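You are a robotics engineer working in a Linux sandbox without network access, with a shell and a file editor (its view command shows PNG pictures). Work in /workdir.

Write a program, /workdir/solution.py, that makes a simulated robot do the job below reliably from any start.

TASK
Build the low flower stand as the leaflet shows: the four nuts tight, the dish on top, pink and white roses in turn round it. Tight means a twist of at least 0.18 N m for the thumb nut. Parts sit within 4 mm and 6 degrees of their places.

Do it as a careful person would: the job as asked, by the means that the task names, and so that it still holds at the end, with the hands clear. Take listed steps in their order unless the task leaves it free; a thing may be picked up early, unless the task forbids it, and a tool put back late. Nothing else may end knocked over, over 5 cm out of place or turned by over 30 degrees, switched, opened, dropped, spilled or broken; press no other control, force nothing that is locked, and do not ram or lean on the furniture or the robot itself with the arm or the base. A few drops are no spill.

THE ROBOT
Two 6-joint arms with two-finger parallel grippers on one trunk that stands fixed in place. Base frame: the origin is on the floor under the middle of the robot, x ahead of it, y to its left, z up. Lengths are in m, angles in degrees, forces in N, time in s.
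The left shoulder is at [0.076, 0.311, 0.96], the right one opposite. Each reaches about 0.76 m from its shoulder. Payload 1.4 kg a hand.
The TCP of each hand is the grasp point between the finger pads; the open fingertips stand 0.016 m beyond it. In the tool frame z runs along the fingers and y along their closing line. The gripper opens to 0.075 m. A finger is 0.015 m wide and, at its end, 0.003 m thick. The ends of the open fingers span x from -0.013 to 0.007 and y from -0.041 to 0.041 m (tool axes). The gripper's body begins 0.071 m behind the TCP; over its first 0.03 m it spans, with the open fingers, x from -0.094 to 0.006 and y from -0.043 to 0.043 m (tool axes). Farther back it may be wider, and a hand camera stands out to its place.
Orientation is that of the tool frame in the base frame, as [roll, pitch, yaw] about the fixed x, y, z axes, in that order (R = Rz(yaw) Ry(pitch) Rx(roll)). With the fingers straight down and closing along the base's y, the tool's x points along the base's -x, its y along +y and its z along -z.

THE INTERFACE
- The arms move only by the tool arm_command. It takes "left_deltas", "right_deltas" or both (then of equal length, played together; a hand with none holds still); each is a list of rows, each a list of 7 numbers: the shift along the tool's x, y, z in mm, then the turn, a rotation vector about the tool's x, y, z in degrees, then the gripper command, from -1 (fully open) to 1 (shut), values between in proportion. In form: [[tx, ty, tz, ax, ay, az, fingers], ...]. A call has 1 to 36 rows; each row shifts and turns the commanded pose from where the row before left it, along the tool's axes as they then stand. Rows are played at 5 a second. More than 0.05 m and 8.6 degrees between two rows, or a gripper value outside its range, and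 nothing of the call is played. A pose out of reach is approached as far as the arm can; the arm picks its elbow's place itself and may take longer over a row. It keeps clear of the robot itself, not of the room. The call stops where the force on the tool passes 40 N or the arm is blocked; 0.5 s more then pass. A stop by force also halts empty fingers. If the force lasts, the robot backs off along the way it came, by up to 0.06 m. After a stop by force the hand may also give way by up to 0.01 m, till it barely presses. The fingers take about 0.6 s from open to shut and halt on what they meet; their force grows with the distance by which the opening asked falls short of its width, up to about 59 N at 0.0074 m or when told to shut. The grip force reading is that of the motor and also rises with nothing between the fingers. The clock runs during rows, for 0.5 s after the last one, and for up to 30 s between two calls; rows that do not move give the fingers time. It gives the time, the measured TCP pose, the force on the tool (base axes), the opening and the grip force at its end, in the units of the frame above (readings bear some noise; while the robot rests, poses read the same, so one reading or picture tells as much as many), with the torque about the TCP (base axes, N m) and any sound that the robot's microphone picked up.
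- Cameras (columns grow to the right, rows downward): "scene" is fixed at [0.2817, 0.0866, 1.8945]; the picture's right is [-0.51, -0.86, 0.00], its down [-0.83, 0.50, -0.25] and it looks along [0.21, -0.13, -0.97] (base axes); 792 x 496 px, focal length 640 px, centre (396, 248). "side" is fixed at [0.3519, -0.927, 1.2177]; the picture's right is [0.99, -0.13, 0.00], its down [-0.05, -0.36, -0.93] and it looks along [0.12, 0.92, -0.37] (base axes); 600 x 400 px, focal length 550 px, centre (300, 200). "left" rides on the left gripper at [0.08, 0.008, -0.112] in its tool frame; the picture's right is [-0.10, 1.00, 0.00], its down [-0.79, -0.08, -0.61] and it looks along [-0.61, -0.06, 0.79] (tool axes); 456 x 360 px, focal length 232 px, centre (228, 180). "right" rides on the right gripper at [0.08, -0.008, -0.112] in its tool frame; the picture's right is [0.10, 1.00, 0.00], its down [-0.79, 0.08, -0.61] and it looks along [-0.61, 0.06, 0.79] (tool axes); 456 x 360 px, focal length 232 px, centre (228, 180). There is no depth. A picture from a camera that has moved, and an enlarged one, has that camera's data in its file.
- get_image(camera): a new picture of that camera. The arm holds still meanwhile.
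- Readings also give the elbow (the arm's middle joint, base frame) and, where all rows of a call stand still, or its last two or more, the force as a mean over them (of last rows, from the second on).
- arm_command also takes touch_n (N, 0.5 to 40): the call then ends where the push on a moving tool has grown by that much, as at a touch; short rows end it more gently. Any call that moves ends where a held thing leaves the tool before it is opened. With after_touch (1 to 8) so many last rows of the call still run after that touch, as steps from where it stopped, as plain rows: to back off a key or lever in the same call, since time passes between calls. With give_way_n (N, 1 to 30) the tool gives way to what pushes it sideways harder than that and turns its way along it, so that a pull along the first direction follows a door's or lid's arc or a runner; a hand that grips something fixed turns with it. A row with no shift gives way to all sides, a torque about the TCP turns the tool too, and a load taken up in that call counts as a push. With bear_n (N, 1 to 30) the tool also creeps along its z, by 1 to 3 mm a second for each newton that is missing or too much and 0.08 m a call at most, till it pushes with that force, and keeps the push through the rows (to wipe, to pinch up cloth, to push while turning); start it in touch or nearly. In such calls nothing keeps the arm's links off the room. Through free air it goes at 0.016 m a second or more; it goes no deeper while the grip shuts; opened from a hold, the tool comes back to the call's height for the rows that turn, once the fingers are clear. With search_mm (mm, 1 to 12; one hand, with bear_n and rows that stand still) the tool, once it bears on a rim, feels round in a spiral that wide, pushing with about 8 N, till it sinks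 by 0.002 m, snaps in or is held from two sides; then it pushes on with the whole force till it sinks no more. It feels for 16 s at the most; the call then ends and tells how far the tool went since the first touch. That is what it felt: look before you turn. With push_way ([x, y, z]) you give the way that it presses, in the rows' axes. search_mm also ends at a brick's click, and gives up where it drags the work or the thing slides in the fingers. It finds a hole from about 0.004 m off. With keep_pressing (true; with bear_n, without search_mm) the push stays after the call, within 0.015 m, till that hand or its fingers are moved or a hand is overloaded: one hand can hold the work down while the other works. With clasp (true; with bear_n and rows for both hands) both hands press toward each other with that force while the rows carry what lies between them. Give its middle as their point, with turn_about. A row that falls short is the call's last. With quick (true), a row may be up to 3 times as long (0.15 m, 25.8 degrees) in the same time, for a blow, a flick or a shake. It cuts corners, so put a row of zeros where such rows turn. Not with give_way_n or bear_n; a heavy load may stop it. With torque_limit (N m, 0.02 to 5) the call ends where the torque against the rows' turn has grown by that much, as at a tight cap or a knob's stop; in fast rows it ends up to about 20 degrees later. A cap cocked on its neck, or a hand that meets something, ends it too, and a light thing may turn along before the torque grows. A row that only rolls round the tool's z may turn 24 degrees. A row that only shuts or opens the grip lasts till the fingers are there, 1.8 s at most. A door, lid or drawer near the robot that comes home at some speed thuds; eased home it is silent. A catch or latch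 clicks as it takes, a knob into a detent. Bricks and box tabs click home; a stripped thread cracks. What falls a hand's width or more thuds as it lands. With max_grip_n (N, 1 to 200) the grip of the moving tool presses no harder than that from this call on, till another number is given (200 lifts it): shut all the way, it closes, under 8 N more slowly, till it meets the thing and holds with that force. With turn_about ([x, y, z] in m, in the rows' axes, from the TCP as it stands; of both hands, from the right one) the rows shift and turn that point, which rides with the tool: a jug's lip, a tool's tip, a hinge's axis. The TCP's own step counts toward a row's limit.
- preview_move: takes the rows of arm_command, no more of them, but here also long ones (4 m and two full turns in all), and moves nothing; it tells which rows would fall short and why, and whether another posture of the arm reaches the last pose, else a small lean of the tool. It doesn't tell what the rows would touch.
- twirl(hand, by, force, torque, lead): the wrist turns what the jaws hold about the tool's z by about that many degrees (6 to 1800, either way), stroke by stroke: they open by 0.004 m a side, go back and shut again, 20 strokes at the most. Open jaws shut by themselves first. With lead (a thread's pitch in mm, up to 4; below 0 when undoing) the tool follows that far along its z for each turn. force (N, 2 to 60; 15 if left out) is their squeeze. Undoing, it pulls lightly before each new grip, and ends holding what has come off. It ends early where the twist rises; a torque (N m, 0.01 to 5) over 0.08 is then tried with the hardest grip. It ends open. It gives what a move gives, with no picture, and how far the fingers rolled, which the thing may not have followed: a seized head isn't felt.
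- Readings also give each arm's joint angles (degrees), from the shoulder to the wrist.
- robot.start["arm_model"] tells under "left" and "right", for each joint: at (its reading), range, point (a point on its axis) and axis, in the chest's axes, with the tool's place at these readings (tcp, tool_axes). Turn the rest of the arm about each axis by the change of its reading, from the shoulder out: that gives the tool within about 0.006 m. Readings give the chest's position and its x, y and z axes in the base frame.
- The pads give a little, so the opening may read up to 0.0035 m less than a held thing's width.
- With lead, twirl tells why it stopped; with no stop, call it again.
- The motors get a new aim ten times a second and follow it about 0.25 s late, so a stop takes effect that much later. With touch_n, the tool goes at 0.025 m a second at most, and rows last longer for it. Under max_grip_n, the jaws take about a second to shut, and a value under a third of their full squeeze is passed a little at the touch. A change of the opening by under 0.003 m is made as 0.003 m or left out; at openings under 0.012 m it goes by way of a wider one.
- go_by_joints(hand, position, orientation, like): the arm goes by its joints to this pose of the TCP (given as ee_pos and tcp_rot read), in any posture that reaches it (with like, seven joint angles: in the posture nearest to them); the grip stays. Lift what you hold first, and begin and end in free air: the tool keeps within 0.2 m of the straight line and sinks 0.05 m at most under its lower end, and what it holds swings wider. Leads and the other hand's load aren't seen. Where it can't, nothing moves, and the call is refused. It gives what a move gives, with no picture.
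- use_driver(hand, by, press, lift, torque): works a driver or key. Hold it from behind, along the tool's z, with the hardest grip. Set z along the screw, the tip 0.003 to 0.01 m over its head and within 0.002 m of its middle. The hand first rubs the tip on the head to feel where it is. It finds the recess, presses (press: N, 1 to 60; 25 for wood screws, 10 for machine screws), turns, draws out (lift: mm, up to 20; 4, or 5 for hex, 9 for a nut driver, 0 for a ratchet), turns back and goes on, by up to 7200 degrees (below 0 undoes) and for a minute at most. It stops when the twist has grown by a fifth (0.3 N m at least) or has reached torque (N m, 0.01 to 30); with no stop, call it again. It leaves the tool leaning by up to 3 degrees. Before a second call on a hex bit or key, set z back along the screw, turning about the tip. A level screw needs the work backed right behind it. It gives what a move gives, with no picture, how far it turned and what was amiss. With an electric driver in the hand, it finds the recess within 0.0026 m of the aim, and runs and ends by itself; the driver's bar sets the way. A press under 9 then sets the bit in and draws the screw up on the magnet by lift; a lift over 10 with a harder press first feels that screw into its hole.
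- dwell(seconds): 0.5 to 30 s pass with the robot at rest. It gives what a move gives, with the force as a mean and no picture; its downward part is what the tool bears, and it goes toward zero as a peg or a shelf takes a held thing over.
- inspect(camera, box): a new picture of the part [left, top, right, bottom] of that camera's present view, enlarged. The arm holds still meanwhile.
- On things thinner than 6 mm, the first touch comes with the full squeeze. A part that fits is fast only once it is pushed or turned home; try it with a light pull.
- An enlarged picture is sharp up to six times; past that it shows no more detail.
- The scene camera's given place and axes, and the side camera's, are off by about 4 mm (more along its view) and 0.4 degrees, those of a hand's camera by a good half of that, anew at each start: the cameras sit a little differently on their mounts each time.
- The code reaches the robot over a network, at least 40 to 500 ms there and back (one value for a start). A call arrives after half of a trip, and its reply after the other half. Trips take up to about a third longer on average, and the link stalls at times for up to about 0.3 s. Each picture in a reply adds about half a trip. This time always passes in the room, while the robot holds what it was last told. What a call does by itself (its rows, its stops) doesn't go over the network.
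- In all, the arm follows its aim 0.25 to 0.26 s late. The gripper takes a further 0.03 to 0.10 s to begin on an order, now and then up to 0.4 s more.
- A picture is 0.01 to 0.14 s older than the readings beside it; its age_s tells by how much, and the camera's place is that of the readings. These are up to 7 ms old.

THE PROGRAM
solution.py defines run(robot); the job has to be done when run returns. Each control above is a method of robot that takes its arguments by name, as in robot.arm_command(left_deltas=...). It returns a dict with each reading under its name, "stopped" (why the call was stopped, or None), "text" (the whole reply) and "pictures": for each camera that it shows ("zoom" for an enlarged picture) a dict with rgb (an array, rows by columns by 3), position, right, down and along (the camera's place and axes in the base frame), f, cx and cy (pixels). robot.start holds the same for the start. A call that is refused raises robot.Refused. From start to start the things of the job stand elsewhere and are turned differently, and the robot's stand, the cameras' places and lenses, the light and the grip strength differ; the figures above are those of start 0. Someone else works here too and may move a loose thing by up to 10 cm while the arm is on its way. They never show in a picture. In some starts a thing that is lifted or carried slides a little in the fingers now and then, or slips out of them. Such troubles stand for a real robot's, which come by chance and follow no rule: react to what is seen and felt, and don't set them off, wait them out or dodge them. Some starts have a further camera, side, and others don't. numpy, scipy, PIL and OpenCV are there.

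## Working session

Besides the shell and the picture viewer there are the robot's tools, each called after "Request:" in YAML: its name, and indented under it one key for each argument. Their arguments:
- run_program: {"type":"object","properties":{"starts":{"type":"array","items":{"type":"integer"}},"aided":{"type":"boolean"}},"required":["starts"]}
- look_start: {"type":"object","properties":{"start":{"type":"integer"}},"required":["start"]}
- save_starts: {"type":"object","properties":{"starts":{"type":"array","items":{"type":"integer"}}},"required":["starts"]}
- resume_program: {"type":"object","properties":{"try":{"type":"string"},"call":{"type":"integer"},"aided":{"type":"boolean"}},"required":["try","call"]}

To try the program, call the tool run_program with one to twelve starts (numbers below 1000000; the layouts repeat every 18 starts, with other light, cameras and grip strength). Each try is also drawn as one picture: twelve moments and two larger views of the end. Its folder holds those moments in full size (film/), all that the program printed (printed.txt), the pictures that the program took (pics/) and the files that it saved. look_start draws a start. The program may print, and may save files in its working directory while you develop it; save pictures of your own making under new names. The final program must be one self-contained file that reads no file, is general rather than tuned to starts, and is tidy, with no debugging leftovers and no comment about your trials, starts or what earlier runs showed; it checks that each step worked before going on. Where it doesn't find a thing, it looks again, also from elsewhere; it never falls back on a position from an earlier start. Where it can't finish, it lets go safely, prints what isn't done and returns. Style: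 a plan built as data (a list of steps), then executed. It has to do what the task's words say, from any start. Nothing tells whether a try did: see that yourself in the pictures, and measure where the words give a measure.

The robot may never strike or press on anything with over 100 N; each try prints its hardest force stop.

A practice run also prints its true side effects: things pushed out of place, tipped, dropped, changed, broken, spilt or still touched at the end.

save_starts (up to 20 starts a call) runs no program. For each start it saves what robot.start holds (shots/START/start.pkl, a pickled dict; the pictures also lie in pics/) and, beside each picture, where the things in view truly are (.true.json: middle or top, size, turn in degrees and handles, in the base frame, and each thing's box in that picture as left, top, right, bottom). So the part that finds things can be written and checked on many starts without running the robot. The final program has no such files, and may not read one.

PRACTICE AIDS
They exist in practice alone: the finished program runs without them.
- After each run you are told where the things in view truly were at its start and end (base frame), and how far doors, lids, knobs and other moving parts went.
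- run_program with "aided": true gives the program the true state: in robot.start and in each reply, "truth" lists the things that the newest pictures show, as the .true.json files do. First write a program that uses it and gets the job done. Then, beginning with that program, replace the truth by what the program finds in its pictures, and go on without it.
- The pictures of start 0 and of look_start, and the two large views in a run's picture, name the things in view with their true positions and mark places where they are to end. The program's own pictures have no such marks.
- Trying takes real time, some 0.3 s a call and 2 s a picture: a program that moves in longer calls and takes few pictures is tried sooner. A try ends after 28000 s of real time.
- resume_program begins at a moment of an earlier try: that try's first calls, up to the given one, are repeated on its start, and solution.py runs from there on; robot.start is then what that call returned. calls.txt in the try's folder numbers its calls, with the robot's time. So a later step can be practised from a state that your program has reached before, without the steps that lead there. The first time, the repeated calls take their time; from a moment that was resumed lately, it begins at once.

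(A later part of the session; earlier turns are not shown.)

```bash
cd /workdir; cat dev/geo.py dev/vis.py
```

```text
import collections
import contextlib
import copy
import functools
import itertools
import math

import cv2
import numpy as np
from scipy.linalg import block_diag
from scipy.spatial import ConvexHull, KDTree
from scipy.spatial.transform import Rotation

MM = 0.001
DEG = math.pi / 180
UP = np.array([0.0, 0.0, 1.0])


# ---------------------------------------------------------------- poses

def rot(vector):
    return cv2.Rodrigues(np.asarray(vector, float))[0]


def rotvec(R):
    sine = np.array([R[2, 1] - R[1, 2], R[0, 2] - R[2, 0], R[1, 0] - R[0, 1]]) / 2
    size, cosine = math.sqrt(sine @ sine), (R[0, 0] + R[1, 1] + R[2, 2] - 1) / 2
    if cosine < -0.9:
        return Rotation.from_matrix(R).as_rotvec()
    return sine * (math.atan2(size, cosine) / size if size > 1e-9 else 1.0)


def pose(R, p):
    T = np.eye(4)
    T[:3, :3], T[:3, 3] = R, p
    return T


def upright(p, yaw=0.0):
    return pose(rot(UP * yaw), p)


def spun(T, degrees):
    return T @ upright((0, 0, 0), degrees * DEG)


def inv(T):
    return pose(T[:3, :3].T, -T[:3, :3].T @ T[:3, 3])


def apply(T, points):
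    return np.asarray(points, float) @ T[:3, :3].T + T[:3, 3]


def shifted(T, step):
    return pose(T[:3, :3], T[:3, 3] + step)


def nudged(T, twist):
    """T shifted by twist[:3] and turned about its own origin by twist[3:], in base axes."""
    return pose(rot(twist[3:]) @ T[:3, :3], T[:3, 3] + twist[:3])


def twist_to(A, B):
    return np.concatenate([B[:3, 3] - A[:3, 3], rotvec(B[:3, :3] @ A[:3, :3].T)])


def yaw_of(T):
    return math.atan2(T[1, 0], T[0, 0])


def lean_of(T):
    return math.acos(min(1.0, T[2, 2]))


def wrap(angle, period=2 * math.pi):
    return (angle + period / 2) % period - period / 2


def norm(v):
    return np.linalg.norm(v, axis=-1)


def unit(v):
    return v / np.maximum(norm(v), 1e-12)[..., None]


def heading(angle):
    return np.array([math.cos(angle), math.sin(angle), 0.0])


# ---------------------------------------------------------------- shapes

CORNERS = [(1, 1), (-1, 1), (-1, -1), (1, -1)]
FACETS = unit(np.array([way for way in itertools.product((-1.0, 0.0, 1.0), repeat=3) if any(way)]))


class Shape:
    """Edges that a camera can see, and convex lumps that hide edges and stand in the way."""

    def __init__(self):
        self.lines, self.rings, self.skins, self.lumps, self.hulls = [], [], [], [], []

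    def lump(self, corners):
        corners = np.asarray(corners, float)
        planes = np.unique(ConvexHull(corners).equations.round(7), axis=0)
        middle = (corners.min(0) + corners.max(0)) / 2
        self.lumps.append((planes, middle, norm(corners - middle).max()))
        self.hulls.append(corners[ConvexHull(corners).simplices])
        return self

    def ball(self, middle, radius):
        self.lumps.append((np.column_stack([FACETS, -FACETS @ middle - radius]), middle, 1.15 * radius))
        return self

    def square(self, x, y, z, half_x, half_y):
        corners = [np.array([x + a * half_x, y + b * half_y, z]) for a, b in CORNERS]
        self.lines += [(corners[i - 1], corners[i]) for i in range(4)]
        return corners

    def box(self, x, y, half_x, half_y, low, high):
        below, above = (self.square(x, y, z, half_x, half_y) for z in (low, high))
        self.lines += list(zip(below, above))
        return self.lump(below + above)

    def ring(self, x, y, z, radius):
        self.rings.append((np.array([x, y, z]), radius))
        return self

    def lathe(self, profile, x=0.0, y=0.0, outline=True):
        """A convex solid of revolution; the profile lists (radius, height) from below."""
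        if outline:
            self.skins += [(np.array([x, y, 0.0]), a, b) for a, b in zip(profile, profile[1:])]
        angles = np.arange(16) * math.pi / 8
        return self.lump([(x + r * math.cos(a), y + r * math.sin(a), z) for r, z in profile for a in angles])

    def edges(self, eye, step):
        """Points on the edges as seen from eye, about step apart, and their directions."""
        points, ways = [np.zeros((0, 3))], [np.zeros((0, 3))]

        def spread(length, least=2):
            n = int(np.clip(round(length / step), least, 48))
            return (np.arange(n) + 0.5) / n

        for a, b in self.lines:
            s = 0.1 + 0.8 * spread(math.dist(a, b))
            points.append(a + s[:, None] * (b - a))
            ways.append(np.tile(b - a, (len(s), 1)))
        for middle, radius in self.rings:
            s = 2 * math.pi * spread(2 * math.pi * radius, 10)
            points.append(middle + radius * np.stack([np.cos(s), np.sin(s), 0 * s], 1))
            ways.append(np.stack([-np.sin(s), np.cos(s), 0 * s], 1))
        for middle, (r0, z0), (r1, z1) in self.skins:
            e = eye - middle
            cosine = (r0 + (r1 - r0) * (e[2] - z0) / (z1 - z0)) / max(math.hypot(e[0], e[1]), 1e-6)
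            if abs(cosine) < 1:
                s = spread(math.hypot(r1 - r0, z1 - z0), 1)
                for sign in (1, -1):
                    out = heading(math.atan2(e[1], e[0]) + sign * math.acos(cosine))
                    a, b = middle + r0 * out + z0 * UP, middle + r1 * out + z1 * UP
                    points.append(a + s[:, None] * (b - a))
                    ways.append(np.tile(b - a, (len(s), 1)))
        return np.vstack(points), unit(np.vstack(ways))

    def bounds(self):
        """A ball round all the lumps."""
        corners = np.array([middle + sign * radius for _, middle, radius in self.lumps for sign in (1, -1)])
        centre = (corners.min(0) + corners.max(0)) / 2
        return centre, max(math.dist(middle, centre) + radius for _, middle, radius in self.lumps)

    def surface(self):
        """Points all over the lumps, the closer together the smaller the lump."""
        points = []
        for triangles, (_, _, radius) in zip(self.hulls, self.lumps):
            step = np.clip(radius / 4, 5 * MM, 11 * MM)
            spread = [triangles.reshape(-1, 3)]
            for triangle in triangles:
                n = int(norm(triangle - np.roll(triangle, 1, 0)).max() / step) + 1
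                spread.append(np.array([(i, j, n - i - j) for i in range(n + 1) for j in range(n + 1 - i)]) @ triangle / n)
            spread = np.vstack(spread)
            points.append(spread[np.unique(np.round(spread / step), axis=0, return_index=True)[1]])
        return np.vstack(points)

    def size(self):
        """How far the shape reaches from its middle."""
        return norm(self.surface - (self.surface.min(0) + self.surface.max(0)) / 2).max()

    def rested(self, R, p):
        """The pose with these axes in which the shape has its middle over p, and its lowest point level with p."""
        points = self.surface @ R.T
        return pose(R, p - np.append((points.min(0) + points.max(0))[:2] / 2, points[:, 2].min()))

    def hides(self, points, eye, margin=-0.15 * MM):
        hidden = np.zeros(len(points), bool)
        rays = eye - points
        lengths = (rays * rays).sum(1)
        for planes, middle, radius in self.lumps:
            along = np.clip(((middle - points) * rays).sum(1) / lengths, 0, 1)
            near = np.flatnonzero(~hidden & (norm(points + along[:, None] * rays - middle) < radius + abs(margin)))
            if len(near):
                height = points[near] @ planes[:, :3].T + planes[:, 3] - margin
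                rate = rays[near] @ planes[:, :3].T
                t = -height / np.where(np.abs(rate) < 1e-12, 1e-12, rate)
                enter = np.where(rate < 0, t, 0).max(1)
                leave = np.where(rate >= 0, t, 1).min(1)
                hidden[near] = np.maximum(enter, 0) < np.minimum(leave, 1)
        return hidden

    def clearance(self, points, beyond):
        """A lower bound of each point's distance from the lumps; a rough one past beyond."""
        gap = np.full(len(points), 1.0)
        for planes, middle, radius in self.lumps:
            rough = norm(points - middle) - radius
            near = rough < beyond
            if near.any():
                rough[near] = np.maximum(rough[near], (points[near] @ planes[:, :3].T + planes[:, 3]).max(1))
            gap = np.minimum(gap, rough)
        return gap


class Body:
    """A shape at a pose. With a holder it rides on that body."""

    tint, lost = None, False

    def __init__(self, name, shape, T, holder=None, margin=-0.15 * MM):
        self.name, self.shape, self.holder, self.margin = name, shape, holder, margin
        self.T = T

    @property
    def T(self):
        return self.seat if self.holder is None else self.holder.T @ self.seat

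    @T.setter
    def T(self, T):
        self.seat = T if self.holder is None else inv(self.holder.T) @ T

    @property
    def p(self):
        return self.T[:3, 3]

    def ride(self, holder):
        T, self.holder = self.T, holder
        self.T = T

    def lineage(self):
        return [self] + (self.holder.lineage() if self.holder else [])


# ---------------------------------------------------------------- pictures

PAD = 120


def camera_pose(picture):
    u, _, v = np.linalg.svd(np.column_stack([picture["right"], picture["down"], picture["along"]]))
    return pose(u @ v, picture["position"])


class View:
    """One picture. Its camera is a Body, shared by all pictures taken from that very place."""

    def __init__(self, picture, camera, screens=()):
        self.rgb = np.asarray(picture["rgb"], np.float32)
        self.smooth = cv2.GaussianBlur(self.rgb, (0, 0), 0.7)
        self.f, self.centre = picture["f"], np.array([picture["cx"], picture["cy"]]) - 0.5
        self.size = np.array(self.rgb.shape[1::-1])
        self.camera, self.screens, self.maps = camera, list(screens), None

    def project(self, points):
        c = apply(inv(self.camera.T), points)
        return self.centre + self.f * c[..., :2] / np.maximum(c[..., 2:], 1e-3)

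    def pixels(self, length, point):
        """How many pixels a length at that point spans."""
        return length * self.f / norm(point - self.camera.p)

    def ray(self, pixel):
        flat = (np.asarray(pixel, float) - self.centre) / self.f
        return np.concatenate([flat, np.ones_like(flat[..., :1])], -1) @ self.camera.T[:3, :3].T

    def on_level(self, pixel, z):
        ray = self.ray(pixel)
        return self.camera.p + ray * (z - self.camera.p[2]) / ray[..., 2:]

    def colours(self, pixels):
        pixels = np.asarray(pixels, np.float32)
        grid = pixels.reshape(pixels.shape[0], -1, 2)
        found = cv2.remap(self.smooth, grid[..., 0], grid[..., 1], cv2.INTER_CUBIC, borderMode=cv2.BORDER_REPLICATE)
        return found.reshape(*pixels.shape[:-1], 3)

    def shows(self, points, bodies, border=4):
        pixels = self.project(points)
        seen = np.all((pixels > border) & (pixels < self.size - 1 - border), 1)
        seen &= (points - self.camera.p) @ self.camera.T[:3, 2] > 0.02
        for body in itertools.chain(bodies, self.screens):
            if seen.any():
                back = inv(body.T)
                seen[seen] = ~body.shape.hides(apply(back, points[seen]), apply(back, self.camera.p), body.margin)
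        return seen

    def outline(self, body, bodies, spacing=6.0):
        """The visible edge points of a body and their directions, in the body's frame."""
        eye = apply(inv(body.T), self.camera.p)
        points, ways = body.shape.edges(eye, spacing * max(norm(eye), 0.1) / self.f)
        keep = norm(np.cross(ways, unit(points - eye))) > 0.15
        keep[keep] = self.shows(apply(body.T, points[keep]), bodies)
        return points[keep], ways[keep]

    def trace(self, body, points, ways):
        """Pixels and edge normals of such points, and how a shift of each point moves its edge."""
        R = self.camera.T[:3, :3]
        world = apply(body.T, points)
        c = (world - self.camera.p) @ R
        flat = c[:, :2] / c[:, 2:]
        d = ways @ body.T[:3, :3].T @ R
        along = unit(d[:, :2] - flat * d[:, 2:])
        normals = along[:, ::-1] * [1, -1]
        slope = np.column_stack([normals, -(normals * flat).sum(1)]) * (self.f / c[:, 2:]) @ R.T
        return self.centre + self.f * flat, normals, world, slope

    def find_edges(self, pixels, normals, reach):
        """For each pixel, how far along its normal the likeliest edge lies, and how sure that is."""
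        offsets = np.arange(-int(2 * reach) - 3, int(2 * reach) + 4) * 1.0
        sideways = np.array([-1.5, 0, 1.5])[None, None, :, None] * (normals[:, ::-1] * [1, -1])[:, None, None]
        profile = self.colours(pixels[:, None, None] + offsets[None, :, None, None] * normals[:, None, None]
                               + sideways).mean(2)
        steep = norm(profile[:, 2:] - profile[:, :-2]) / 2
        before, here, after = steep[:, :-2], steep[:, 1:-1], steep[:, 2:]
        where = offsets[2:-2] + 0.5 * (before - after) / np.minimum(before - 2 * here + after, -1e-6)
        sure = here ** 2 / (here ** 2 + 6.0 ** 2) * ((here >= before) & (here > after) & (here > 2.5))
        best = np.argmax(sure * np.exp(-0.5 * (where / reach) ** 2) * (1 + here / 100), 1)
        rows = np.arange(len(pixels))
        return np.where(sure[rows, best] > 0, where[rows, best], 99.0), sure[rows, best]

    def edge_maps(self):
        """For twelve directions, how much each pixel looks like an edge with that normal."""
        if self.maps is None:
            dx, dy = (cv2.Sobel(self.smooth, cv2.CV_32F, *d, scale=1 / 8) for d in ((1, 0), (0, 1)))
            xx, xy, yy = (dx * dx).sum(2), (dx * dy).sum(2), (dy * dy).sum(2)
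            self.maps = []
            for k in range(12):
                c, s = math.cos(k * math.pi / 12), math.sin(k * math.pi / 12)
                power = np.maximum(c * c * xx + 2 * c * s * xy + s * s * yy, 0)
                fits = power / (power + 8.0 ** 2) * (power / (xx + yy + 1e-3)) ** 3
                fits = cv2.GaussianBlur(fits, (0, 0), 0.8) - 0.7 * cv2.GaussianBlur(fits, (0, 0), 4.0)
                self.maps.append(np.pad(fits, PAD))
        return self.maps

    def best_shift(self, pixels, normals, reach):
        """The shift of up to reach pixels that lays these edges best on the picture's, and its score."""
        reach = int(min(reach, PAD - 20))
        maps = self.edge_maps()
        bins = np.round(np.arctan2(normals[:, 1], normals[:, 0]) * 12 / math.pi).astype(int) % 12
        score = np.zeros((2 * reach + 1, 2 * reach + 1), np.float32)
        corners = np.clip(np.round(pixels), -19, self.size + 18).astype(int) + PAD - reach
        for k, (x, y) in zip(bins, corners):
            score += maps[k][y:y + 2 * reach + 1, x:x + 2 * reach + 1]
        y, x = np.mgrid[-reach:reach + 1, -reach:reach + 1]
        score *= 1 - 0.15 * (x ** 2 + y ** 2) / reach ** 2
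        best = np.unravel_index(np.argmax(score), score.shape)
        return np.array([x[best], y[best]], float), float(score[best])


def doubt(shift, turn, height=None, lean=None):
    """The covariance of a pose in base axes, from standard deviations in mm and degrees."""
    height, lean = shift if height is None else height, turn if lean is None else lean
    return np.diag([shift * MM, shift * MM, height * MM, lean * DEG, lean * DEG, turn * DEG]) ** 2


def fit(views, targets, bodies, free, reaches=(4, 3, 2, 1.5, 1.2, 1.0), first=None):
    """Move the free bodies till the targets' edges lie on those in the views.

    free maps each to the doubt of its first seat. Returns, for each view and target, how many
    edge points are in sight and how many of them were found.
    """
    slots = {body: slice(6 * i, 6 * i + 6) for i, body in enumerate(free)}
    first = first or {body: body.seat for body in free}
    trust = block_diag(*[np.linalg.inv(covariance) for covariance in free.values()])
    for turn, reach in enumerate(reaches):
        if turn % 2 == 0:
            outlines = {(v, b): v.outline(b, bodies) for v in views for b in targets}
        matches = []
        for (view, body), (points, ways) in outlines.items():
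            if len(points):
                pixels, normals, _, _ = view.trace(body, points, ways)
                offsets, sure = view.find_edges(pixels, normals, reach)
                matches.append((view, body, points, ways, pixels + offsets[:, None] * normals, sure))
        for _ in range(2):
            H = trust.copy()
            g = trust @ np.concatenate([twist_to(body.T, body.T @ inv(body.seat) @ first[body]) for body in free])
            counts = {}
            for view, body, points, ways, found, sure in matches:
                pixels, normals, world, slope = view.trace(body, points, ways)
                error = ((found - pixels) * normals).sum(1)
                weight = sure / (1 + (error / (0.5 * reach)) ** 2) ** 2 / 0.7 ** 2
                A = np.zeros((len(points), len(trust)))
                for movers, sign in ((body.lineage(), 1), (view.camera.lineage(), -1)):
                    for mover in filter(slots.get, movers):
                        A[:, slots[mover]] += sign * np.hstack([slope, np.cross(world - mover.p, slope)])
                H += A.T @ (A * weight[:, None])
                g += A.T @ (weight * error)
                counts[view, body] = (len(points), int(((np.abs(error) < 1.0) & (sure > 0.2)).sum()))
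            step = np.linalg.solve(H, g)
            for body, slot in slots.items():
                body.T = nudged(body.T, step[slot])
    covariance = np.linalg.inv(H)
    for body, slot in slots.items():
        body.doubt = covariance[slot, slot]
    return counts


def seek(view, mover, covariance, targets, bodies, reach, guesses=None, tries=1):
    """Move one body till the targets lie on their edges, which may be up to reach pixels from a guess."""
    first, centre, found = mover.seat, mover.p, []
    outlines = [(b, *view.outline(b, bodies, 5.0)) for b in targets]
    if sum(len(points) for _, points, _ in outlines) < 8:
        return 0, 0
    for mover.T in guesses or [mover.T]:
        traces = [view.trace(*outline) for outline in outlines]
        pixels, normals, world = (np.vstack([t[i] for t in traces]) for i in range(3))
        shift, score = view.best_shift(pixels, normals, reach)
        point, sign = world.mean(0), -1 if mover in view.camera.lineage() else 1
        slopes = (view.project(point + MM * np.eye(3)) - view.project(point)).T / MM
        A = sign * np.hstack([slopes, np.cross(point - centre, slopes)])
        found.append((score, nudged(mover.T, covariance @ A.T @ np.linalg.solve(A @ covariance @ A.T + np.eye(2), shift))))
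    results = []
    for _, mover.T in sorted(found, key=lambda f: -f[0])[:tries]:
        counts = fit([view], targets, bodies, {mover: covariance}, (3, 2.5, 2, 1.5, 1.2, 1), {mover: first})
        results.append((tally(counts), mover.seat, mover.doubt))
    count, mover.seat, mover.doubt = max(results, key=lambda r: r[0][1])
    return count


def tally(counts, view=None, body=None):
    """Edge points in sight and edge points found, of one view or body or of all."""
    rows = [n for (v, b), n in counts.items() if view in (None, v) and body in (None, b)]
    return sum(n[0] for n in rows), sum(n[1] for n in rows)
```

```bash
cd /workdir; cat dev/chain.py dev/parts.py dev/find.py dev/arm.py
```

```text
# ---------------------------------------------------------------- kinematics

JOINTS = [0, 1, 3, 4, 5, 6]
AXES = np.eye(3)[[2, 1, 1, 1, 2, 0]]
STRAIGHT = np.array([0, 0, 90, 0, 90, 0]) * DEG


def hand(azimuth, tilt, p):
    """A tool pose whose fingers close level and lean by tilt from straight down toward azimuth."""
    return pose(rot(UP * azimuth) @ rot([0, -tilt, 0]) @ np.diag([-1.0, 1.0, -1.0]), p)


def turned(axis, angle):
    c, s = math.cos(angle), math.sin(angle)
    if axis[2]:
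        return np.array([[c, -s, 0], [s, c, 0], [0, 0, 1]])
    if axis[1]:
        return np.array([[c, 0, s], [0, 1, 0], [-s, 0, c]])
    return np.array([[1, 0, 0], [0, c, -s], [0, s, c]])


class Chain:
    """An arm's links. Angles count from the posture with the forearm and the fingers straight ahead."""

    def __init__(self, model, chest):
        points, axes = np.array(model["point"])[JOINTS] + chest, unit(np.array(model["axis"])[JOINTS])
        T = np.eye(4)
        for i, change in enumerate(STRAIGHT - np.array(model["at"])[JOINTS] * DEG):
            R = rot(axes[i] * change)
            joint = pose(R, points[i] - R @ points[i])
            points[i], axes[i] = apply(T, points[i]), T[:3, :3] @ axes[i]
            T = T @ joint
        tcp = apply(T, np.array(model["tcp"]) + chest)
        self.signs = np.round((axes * AXES).sum(1))
        self.limits = np.sort((np.array(model["range"])[JOINTS] * DEG - STRAIGHT[:, None]) * self.signs[:, None])
        points[0, 2], points[:, 1], points[4, 2] = points[1, 2], points[0, 1], points[5, 2]
        points[5] = points[4]
        self.origin = points[0]
        self.links = np.diff(np.vstack([points, tcp]), axis=0)
        self.ahead = hand(0, math.pi / 2, np.zeros(3))[:3, :3]

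    def frames(self, q):
        """The joints' places followed by the TCP, the joints' axes, and the tool's axes."""
        R, points, axes = np.eye(3), [self.origin], []
        for axis, angle, link in zip(AXES, q, self.links):
            R = R @ turned(axis, angle)
            axes.append(R @ axis)
            points.append(points[-1] + R @ link)
        return np.array(points), np.array(axes), R @ self.ahead

    def tool(self, q):
        points, _, R = self.frames(q)
        return pose(R, points[-1])

    def jacobian(self, q, point=None):
        points, axes, _ = self.frames(q)
        return np.vstack([np.cross(axes, (points[-1] if point is None else point) - points[:-1]).T, axes.T])

    def angles(self, T):
        """The elbow-up joint angles for a tool pose; the elbow is straight if it lies too far."""
        R = T[:3, :3] @ self.ahead.T
        wrist = T[:3, 3] - R @ self.links[5] - self.origin
        swing = math.atan2(wrist[1], wrist[0])
        R = turned(AXES[0], -swing) @ R
        pitch, yaw = math.atan2(-R[2, 0], R[0, 0]), math.asin(max(-1, min(1, R[1, 0])))
        reach = (complex(math.hypot(wrist[0], wrist[1]) - self.links[0, 0], -wrist[2])
                 - complex(self.links[3, 0], -self.links[3, 2]) * complex(math.cos(pitch), math.sin(pitch)))
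        upper, fore = (complex(link[0], -link[2]) for link in self.links[1:3])
        cosine = (abs(reach) ** 2 - abs(upper) ** 2 - abs(fore) ** 2) / (2 * abs(upper * fore))
        elbow = math.acos(max(-1, min(1, cosine))) - np.angle(fore / upper)
        shoulder = np.angle(reach / (upper + fore * complex(math.cos(elbow), math.sin(elbow))))
        return np.array([swing, shoulder, elbow, wrap(pitch - shoulder - elbow), yaw, math.atan2(-R[1, 2], R[1, 1])])

    def leeway(self, q):
        """The least angle between a joint and its end, or between the elbow and its stretched state."""
        stretched = -math.atan2(self.links[2, 0], self.links[2, 2])
        return min((q - self.limits[:, 0]).min(), (self.limits[:, 1] - q).min(), (q[2] - stretched - 14 * DEG) / 2)




# ---------------------------------------------------------------- the kit, in mm

def turned_part(profile, shape=None, outline=True):
    return (shape or Shape()).lathe(np.array(profile) * MM, outline=outline)


def block(half_x, half_y, height):
    return Shape().box(0, 0, half_x * MM, half_y * MM, 0, height * MM)


TABLE = 0.74
SOCKETS = [np.array([a * 66, b * 66, 0]) * MM for a, b in CORNERS]
HOLES = [58 * MM * heading((22.5 + 45 * k) * DEG) for k in range(8)]
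POST_SLOTS = [np.array([x, 0, 8]) * MM for x in (-81, -27, 27, 81)]
ROSE_SLOTS = [np.array([x, y, 8]) * MM for x in (-90, -30, 30, 90) for y in (-30, 30)]
SOCKET_TOP, SOCKET_FLOOR, SHOULDER, STUD_TIP = 40 * MM, 4 * MM, 170 * MM, 184 * MM
PLATE_TOP, BOSS_TOP, FOAM, STEM_DEPTH = 3 * MM, 23 * MM, 58 * MM, 26 * MM
THREAD, PITCH = 6 * MM, 1 * MM
# N m as the motors read it: the 0.18 that is asked for, and a margin for their friction that one reading or two need
TIGHT, FAIRLY_TIGHT = 0.33, 0.25


def base_shape():
    shape = block(82.5, 82.5, 20)
    for x, y, _ in SOCKETS:
        shape.box(x, y, 11 * MM, 11 * MM, 20 * MM, SOCKET_TOP).square(x, y, SOCKET_TOP, 6.15 * MM, 6.15 * MM)
    return shape


def plate_shape():
    shape = turned_part([(18, 3), (18, 18.5), (14.7, 23)], block(80, 80, 3))
    shape.ring(0, 0, PLATE_TOP, 18 * MM).ring(0, 0, BOSS_TOP, 14.7 * MM)
    for x, y, _ in SOCKETS:
        shape.ring(x, y, PLATE_TOP, 3.75 * MM)
    return shape


def dish_shape():
    shape = Shape()
    for profile in ([(33.8, 0), (33.8, 21)], [(33.8, 21), (66, 26), (70.5, 33), (79.1, 58)], [(12, 58), (12, 80.7)],
                    [(14.8, 80.7), (17.8, 88.5)]):
        turned_part(profile, shape)
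    turned_part([(17.8, 88.5), (20, 95), (10, 104)], shape, outline=False)
    for radius, z in ((18.5, 0), (33.8, 0), (33.8, 21), (66, 26), (79.2, 58.7), (75.7, 58.7), (12, 58), (14.8, 80.7)):
        shape.ring(0, 0, z * MM, radius * MM)
    for x, y, _ in HOLES:
        shape.ring(x, y, FOAM, 4 * MM)
    return shape


def rose_shape():
    shape = turned_part([(14.6, 36.6), (16.3, 43)], turned_part([(3.3, 0.5), (3.3, 36.6)]))
    turned_part([(16.3, 43), (19, 49), (10, 57)], shape, outline=False)
    return shape.ring(0, 0, 0, 2.7 * MM).ring(0, 0, 36.6 * MM, 14.6 * MM)


def nut_shape():
    shape = turned_part([(12.4, 0), (12.4, 13.3), (10.9, 16.8), (6.4, 20.6), (2, 22)])
    return shape.ring(0, 0, 0, 12.4 * MM).ring(0, 0, 13.3 * MM, 12.4 * MM)


def post_shape():
    shape = Shape().box(0, 0, 6 * MM, 6 * MM, 1 * MM, SHOULDER)
    shape.square(0, 0, 0, 5 * MM, 5 * MM)
    return turned_part([(2.9, 170), (2.9, 180), (0.8, 184)], shape)


def leaflet_shape():
    shape = Shape()
    left, right = (np.array([(0, y, 0), (102, y, 280), (204, y, 0)]) * MM for y in (207, -207))
    shape.lines += [(left[0], right[0]), (left[0], left[1]), (right[0], right[1]), (left[1], right[1])]
    return shape.lump(np.vstack([left, right]))


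SHAPES = {"base": base_shape(), "plate": plate_shape(), "dish": dish_shape(), "rose": rose_shape(), "nut": nut_shape(),
          "post": post_shape(), "post rack": block(110, 30, 41), "rose rack": block(115.5, 52.7, 28),
          "leaflet": leaflet_shape()}
# The leans (degrees) at which a loose part comes to rest, first the one at which it is set down.
RESTS = {"post": (90, 0), "plate": (0, 10, 20, 32), "nut": (0, 90), "dish": (0, 18, 39, 147), "rose": (66, 0, 180)}

TRUNK = Body("trunk", Shape().box(0, 0, 0.176, 0.44, 0.5, 0.868).box(0.06, 0.305, 0.054, 0.054, 0.86, 1.02)
             .box(0.06, -0.305, 0.054, 0.054, 0.86, 1.02), np.eye(4))


@functools.lru_cache(maxsize=None)
def gripper_shape(opening):
    """The fingers, their carriers and the housing in the tool frame, at an opening in whole mm."""
    shape = Shape()
    for side in (1, -1):
        def corners(*rows):
            return [np.array([x, side * (opening / 2 + y), z]) * MM for x, y, z in rows]
        tip = corners((6.2, 0, 15), (-5.7, 0, 15), (6.2, 2.9, 15), (-5.7, 2.9, 15))
        knee = corners((-27.5, 0, -14), (5.9, 7.8, -11.4), (6, 0, -14), (-27.5, 5, -14))
        root = corners((5.8, 26, -54.5), (6, 0, -55), (-80, 0, -55), (-80, 22, -55))
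        shape.lump(tip + knee).lump(knee + root)
        shape.lines += [(tip[0], tip[1]), (tip[1], knee[0]), (tip[2], knee[1]), (knee[1], root[0]), (tip[0], tip[2])]
    for half, near, far in ((max(opening / 2 + 28, 45), -55, -71), (45, -71, -101)):
        shape.lump(np.array(list(itertools.product((-94, 7), (-half, half), (near, far)))) * MM)
    return shape


# ---------------------------------------------------------------- spotting things by their colours

GRID = np.stack(np.meshgrid(np.arange(0.05, 1.0, 0.003), np.arange(-0.75, 0.8, 0.003), indexing="ij"), -1)


def ramp(x, low, high):
    return np.clip((x - low) / (high - low), 0, 1)


def tints(rgb):
    """How much each place of a view from above looks like each tint."""
    r, g, b = np.moveaxis(rgb, -1, 0)
    bright = np.maximum((r + g + b) / 3, 1)
    ground = cv2.morphologyEx(cv2.GaussianBlur(bright, (0, 0), 2), cv2.MORPH_OPEN, np.ones((61, 61)))
    light, warm = ramp(bright / ground, 1.3, 1.7), ramp((r - b) / bright, 0.16, 0.34)
    dark = (1 - light) * (1 - warm)
    return {"dark": dark * ramp(ground, 170, 140), "any": 1 - dark, "gold": 0.4 * (1 - dark) + 0.6 * warm,
            "pale": light * (1 - ramp((r - b) / bright, 0.18, 0.3)), "green": ramp((2 * g - r - b) / bright, 0.35, 0.55),
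            "bright": ramp(bright / np.percentile(bright, 25), 1.3, 1.7)}


def oblong(half_x, half_y, n):
    """Points round an oblong, n a side."""
    s = np.linspace(-1, 1, n, endpoint=False)
    one = np.ones(n)
    return np.vstack([np.column_stack(side) for side in ((s, one), (one, -s), (-s, -one), (-one, s))]) * [half_x, half_y]


def circle(radius, n):
    return np.array([radius * heading(2 * math.pi * k / n)[:2] for k in range(n)])


def patch(half_x, half_y, rim):
    inside = np.vstack([oblong(half_x - 7, half_y - 7, 7), oblong(0.6 * half_x, 0.3 * half_y, 2)])
    return inside, oblong(half_x + rim, half_y + rim, 6)


# name: tint, level (mm), angle after which it looks the same (degrees), points of that tint, points on the table
LOOKS = {
    "dish": ("green", 58, 0, np.vstack([circle(68, 16), circle(42, 8)]), circle(90, 20)),
    "plate": ("any", 3, 90, *patch(80, 80, 8)),
    "base": ("pale", 20, 90, np.vstack([oblong(74, 40, 3), oblong(40, 74, 3)]), oblong(92, 92, 6)),
    "rose rack": ("any", 24, 180, *patch(115, 52, 15)),
    "post rack": ("gold", 32, 180, *patch(112, 31, 12)),
    "leaflet": ("bright", 0, 360, np.array([(12, y) for y in range(-190, 191, 38)]),
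                np.array([(-12, y) for y in range(-200, 201, 80)] + [(x, y) for x in range(10, 41, 6) for y in (-245, 245)])),
    "nut": ("gold", 12, 0, np.vstack([circle(7, 8), circle(3, 4)]), circle(20, 12)),
}


def spot(view, name, known, where=True):
    """Scores and poses at which a thing may stand on the table, in what the known bodies leave in sight."""
    tint, level, period, inside, outside = LOOKS[name]
    points = np.dstack([GRID, np.full(GRID.shape[:2], TABLE + level * MM)])
    maps = tints(view.colours(view.project(points)))
    coarse = points[::2, ::2]
    seen = view.shows(coarse.reshape(-1, 3), known).reshape(coarse.shape[:2]).astype(np.uint8)
    seen = cv2.erode(cv2.resize(seen, GRID.shape[1::-1], interpolation=cv2.INTER_NEAREST), np.ones((3, 3))) > 0
    layers = [(np.pad(np.where(seen, maps[t], unseen), 90).astype(np.float32), offsets)
              for t, unseen, offsets in ((tint, 0.2, inside), ("dark", 0.7, outside))]
    yaws = np.arange(-period / 2, period / 2 + 0.1, 4) * DEG
    scores = np.full((len(yaws), *seen.shape), -1, np.float32)
    for score, yaw in zip(scores, yaws):
        for layer, offsets in layers:
            cells = np.round(offsets @ rot(UP * yaw)[:2, :2].T / 3).astype(int) + 90
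            score += sum(layer[i:i + len(score), j:j + score.shape[1]] for i, j in cells) / len(cells)
        score[:] = cv2.GaussianBlur(score, (0, 0), 1.0)
    best, found = np.where(where, scores.max(0), -1), []
    while len(found) < 4 and best.max() > max([0.45] + [score - 0.3 for score, _ in found]):
        i, j = np.unravel_index(np.argmax(best), best.shape)
        found.append((float(best[i, j]), upright((*GRID[i, j], TABLE), yaws[np.argmax(scores[:, i, j])])))
        best[norm(GRID - GRID[i, j]) < 0.8 * np.median(norm(outside)) * MM] = -1
    return found


# ---------------------------------------------------------------- an arm

STIFFNESS = np.array([75.0, 75.0, 75.0, 10.0, 10.0, 10.0])
FRICTION = np.array([0.25, 0.8, 0.6, 0.65, 0.35, 0.45]) * DEG
SHIVER = FRICTION * [1, 1, -1, 1, -1, 1]
LINK_WEIGHTS = [14.0, 10.0, 4.5, 4.0, 6.0]
WIDE = 75 * MM
WANDER = doubt(1.0, 0.15)


class Trouble(Exception):
    """A step did not work."""


class Arm:
    """Moves one arm, and learns from pictures how far its hand lies from where the motors put it."""

    def __init__(self, robot, side):
        self.robot, self.side, self.sign = robot, side, 1 if side == "left" else -1
        self.chain = Chain(robot.start["arm_model"][side], np.array(robot.start["chest position"]))
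        # joint offsets, sag of three joints for each N m, shift of the shoulder, wander of the hand
        self.errors = np.zeros(18)
        self.doubt = block_diag(np.diag(np.array([0.7, 1, 1, 2.5, 2, 2.5, 0.08, 0.15, 0.4]) * DEG) ** 2,
                                np.eye(3) * (7 * MM) ** 2, WANDER)
        self.hand = Body(side + " hand", None, np.eye(4), margin=1 * MM)
        self.links = Body(side + " arm", None, np.eye(4), margin=8 * MM)
        self.bodies = [self.hand, self.links]
        self.held, self.load, self.slide, self.empty = None, 0.0, 0.0, 0.0
        self.trim, self.q, self.fingers, self.reply = np.zeros(6), None, -1.0, None
        self.note(robot.start)
        mount = inv(self.reading) @ camera_pose(robot.start["pictures"][side])
        self.camera = Body(side, None, self.hand.T @ mount, self.hand)
        self.rest = hand(self.sign * 50 * DEG, 70 * DEG, (0.27, self.sign * 0.54, 1.1))
        self.aim, self.in_step, self.rows = self.q, False, []
        self.draw_links()

    def note(self, reply):
        """Take in the readings of a reply."""
        self.reading = pose(Rotation.from_euler("xyz", reply[self.side + "_tcp_rot"], degrees=True).as_matrix(),
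                            reply[self.side + "_ee_pos"])
        q = self.chain.angles(self.reading)
        keep = np.ones(18)
        keep[12:] = 0.97 * math.exp(-norm(q - self.q) / 0.3) if self.q is not None else 0
        self.errors *= keep
        self.doubt *= np.outer(keep, keep)
        self.doubt[12:, 12:] += (1 - keep[-1] ** 2) * WANDER
        self.q, self.opening = q, reply[self.side + "_opening"]
        self.wrench = np.concatenate([reply[self.side + "_contact_force"], reply[self.side + "_ft_torque"]])
        self.hand.shape, self.hand.T = gripper_shape(round(self.opening / MM)), self.pose_at(q)

    def balls(self, q):
        """Middles and radii of balls that cover the links and the camera, in the base frame."""
        (_, shoulder, elbow, pitch, wrist, _, tcp), axes, R = self.chain.frames(q + self.errors[:6])
        eye, strut = self.camera.seat[:3, 3] - 12 * MM * self.camera.seat[:3, 2], np.array([-0.02, 0, -0.121])
        rows = [(shoulder + s * (elbow - shoulder), 0.05) for s in (0.2, 0.4, 0.6, 0.8, 1)]
        rows += [(elbow + s * (pitch - elbow), 0.05) for s in (0.2, 0.4, 0.6, 0.8, 1)]
        rows += [(wrist, 0.04), (wrist + 0.06 * axes[4], 0.045), (wrist + 0.045 * R[:, 2], 0.04), (tcp + R @ eye, 0.016)]
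        rows += [(tcp + R @ (strut + s * (eye - strut)), 0.008) for s in np.linspace(0, 0.85, 7)]
        return np.array([p for p, _ in rows]) + self.errors[9:12], np.array([r for _, r in rows])

    def draw_links(self):
        self.links.shape = Shape()
        for middle, radius in zip(*self.balls(self.q)):
            self.links.shape.ball(middle, radius)

    def burden(self, q):
        """The torques that gravity puts on the shoulder, elbow and wrist."""
        points, axes, _ = self.chain.frames(q)
        middles = np.vstack([(points[1:4] + points[2:5]) / 2, points[4], (points[5] + points[6]) / 2, points[6]])
        weights = np.array(LINK_WEIGHTS + [self.load])
        return np.array([weights[j - 1:] @ (middles[j - 1:] - points[j]) @ np.cross(axes[j], UP) for j in (1, 2, 3)])

    def pose_at(self, q):
        """Where the hand truly is when the motors read q."""
        q = q + self.errors[:6] + np.pad(self.errors[6:9] * self.burden(q), (1, 2))
        return nudged(shifted(self.chain.tool(q), self.errors[9:12]), self.errors[12:])

    def solve(self, T):
        """The readings at which the hand truly is at T."""
        q = self.chain.angles(nudged(shifted(T, -self.errors[9:12]), -self.errors[12:])) - self.errors[:6]
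        return q - np.pad(self.errors[6:9] * self.burden(q), (1, 2))

    def sway(self):
        """How the hand's pose changes with the errors."""
        J = self.chain.jacobian(self.q + self.errors[:6])
        return np.hstack([J, J[:, 1:4] * self.burden(self.q), np.eye(6)[:, :3], np.eye(6)])

    def hand_doubt(self):
        return self.sway() @ self.doubt @ self.sway().T

    def learn(self):
        """Take over the pose and the doubt that a fit has given the hand."""
        before = self.hand_doubt()
        gain = self.doubt @ self.sway().T @ np.linalg.inv(before)
        self.errors += gain @ twist_to(self.pose_at(self.q), self.hand.T)
        self.doubt -= gain @ (before - self.hand.doubt) @ gain.T
        self.doubt[12:, 12:] += doubt(0.3, 0.06)
        self.hand.T = self.pose_at(self.q)
        self.draw_links()

    def offset(self, q, force=(0, 0, 0)):
        """How far past q the motors must aim to bear the load and to push with that force."""
        return self.trim + self.chain.jacobian(q)[:3].T @ (self.load * UP + force) / STIFFNESS

    def bear(self, steps, point, dither=1.0, **options):
        """Go through (hand pose, force) steps, pushing at a point of the tool frame and shivering against the friction."""
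        aims = []
        for i, (T, force) in enumerate(steps):
            q = self.solve(T)
            J = self.chain.jacobian(q, apply(self.chain.tool(q), point))
            aims.append(q + self.offset(q) + 1.1 * J[:3].T @ force / STIFFNESS + (-1) ** i * dither * SHIVER)
        return self.play(aims, **options)

    def play(self, aims, later=False, **options):
        """Send the motors through these aims, now or with the next ones. Returns why they were stopped, if they were."""
        here = self.chain.tool(self.aim)
        for aim in np.clip(aims, *(self.chain.limits + [1 * DEG, -1 * DEG]).T):
            steps = twist_to(here, self.chain.tool(aim))
            n = int(max(norm(steps[:3]) / 0.046, norm(steps[3:]) / (8.1 * DEG)) / (3 if options.get("quick") else 1)) + 1
            for k in range(1, n + 1):
                there = self.chain.tool(self.aim + (aim - self.aim) * k / n)
                step, here = inv(here) @ there, there
                self.rows.append([*(step[:3, 3] / MM).round(6).tolist(), *(rotvec(step[:3, :3]) / DEG).round(6).tolist(), self.fingers])
            self.aim = aim
        while self.rows and not later:
            rows, self.rows = self.rows[:36], self.rows[36:]
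            self.reply = self.robot.arm_command(**{self.side + "_deltas": rows}, **options)
            self.note(self.reply)
            self.draw_links()
            stop = self.reply["stopped"] or next((key for key in self.reply if "out of reach" in key), None)
            if stop:
                self.aim, self.in_step, self.rows = self.q, False, []
            if self.held and (self.opening < self.empty or "left the tool" in str(stop)):
                part, self.rows = self.held, []
                self.release(None)
                part.lost = True
                raise Trouble(f"the {part.name} has slipped out of the fingers")
            if stop:
                return stop
        return None

    def get_in_step(self, anyway=False):
        """Rows are relative, so the motors' aim is set anew to a known one after a stop, and now and then."""
        if anyway or not self.in_step:
            aim = self.q + self.offset(self.q)
            T = self.chain.tool(aim)
            with contextlib.suppress(self.robot.Refused):
                self.note(self.robot.go_by_joints(hand=self.side, position=T[:3, 3].tolist(), orientation=Rotation.from_matrix(
                    T[:3, :3]).as_euler("xyz", degrees=True).tolist()))
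                self.aim, self.in_step = aim, True

    def follow(self, path, pace=0.03, force=(0, 0, 0), **options):
        """Go along joint poses, easing in and out, at up to pace m a row and ahead of the friction."""
        path = np.array(path)
        tools = [self.chain.tool(q) for q in path]
        steps = np.array([twist_to(a, b) for a, b in zip(tools, tools[1:])])
        lengths = np.cumsum(np.concatenate([[0], np.hypot(norm(steps[:, :3]), 0.25 * norm(steps[:, 3:])) + 1e-9]))
        n = int(1.25 * lengths[-1] / pace) + 2
        s = np.linspace(0, 1, n + 1)
        s = (s - 0.09 * np.sin(2 * math.pi * s)) * lengths[-1]
        qs = np.column_stack([np.interp(s, lengths, path[:, j]) for j in range(6)])
        ahead = FRICTION * np.tanh(np.diff(qs, axis=0) * min(n, 6) / (0.25 * DEG))
        return self.play([q + self.offset(q, force) + lead for q, lead in zip(qs[1:], ahead)], **options)

    def line(self, start, end):
        steps = twist_to(start, end)
        n = int(norm(steps[:3]) / 0.01 + norm(steps[3:]) / 0.05) + 2
        return [self.solve(nudged(start, s * steps)) for s in np.linspace(0, 1, n)]

    def glide(self, T, pace=0.008, **options):
        return self.follow(self.line(self.hand.T, T), pace, **options)

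    def shiver(self, q, force=(0, 0, 0), size=1.6, rows=10):
        """Come to rest at q by a dying shiver, which leaves no joint stuck far from its aim."""
        aim = q + self.offset(q, force)
        return self.play([aim + (-1) ** i * a * SHIVER for i, a in enumerate(np.linspace(size, 0.3, rows))] + [aim])

    def settle(self, T, within=1.0 * MM, tries=4, centre=np.eye(4)):
        """Bring the hand to T in free air."""
        q = self.solve(T)
        for attempt in range(tries):
            miss = twist_to(self.hand.T @ centre, T @ centre)
            LOG('   settle', miss / U)
            if math.hypot(norm(miss[:2]), 0.3 * miss[2]) < within and norm(miss[3:]) < 0.7 * DEG:
                break
            if attempt and norm(miss[:3]) > 5 * MM:
                self.trim = np.zeros(6)
                self.get_in_step(anyway=True)
            self.shiver(q)
            self.learn_trim(q)

    def learn_trim(self, q):
        self.trim = np.clip(self.trim + 0.5 * (q - self.q), -2 * FRICTION, 2 * FRICTION)

    def open_to(self, opening, later=False):
        self.get_in_step()
        self.fingers = float(np.clip(1 - 2 * opening / WIDE, -1, 1))
        self.play([self.aim], later)

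    def shut(self, force):
        self.fingers = 1.0
        self.play([self.q + self.offset(self.q)] * 3, max_grip_n=force)

    def carry(self, part, grip):
        """Take on a gripped part. The fingers are asked to close no farther than its squeeze needs."""
        part.ride(self.hand)
        asked = self.opening - max(3.5, grip.squeeze / 8) * MM if self.opening > 20 * MM else 0
        self.fingers, self.empty = 1 - 2 * asked / WIDE, max(self.opening - 4 * MM, asked + 0.7 * MM)
        self.held, self.load, self.slide = part, grip.weight, grip.slide * MM

    def release(self, holder):
        self.held.ride(holder)
        self.held, self.load = None, 0.0
```

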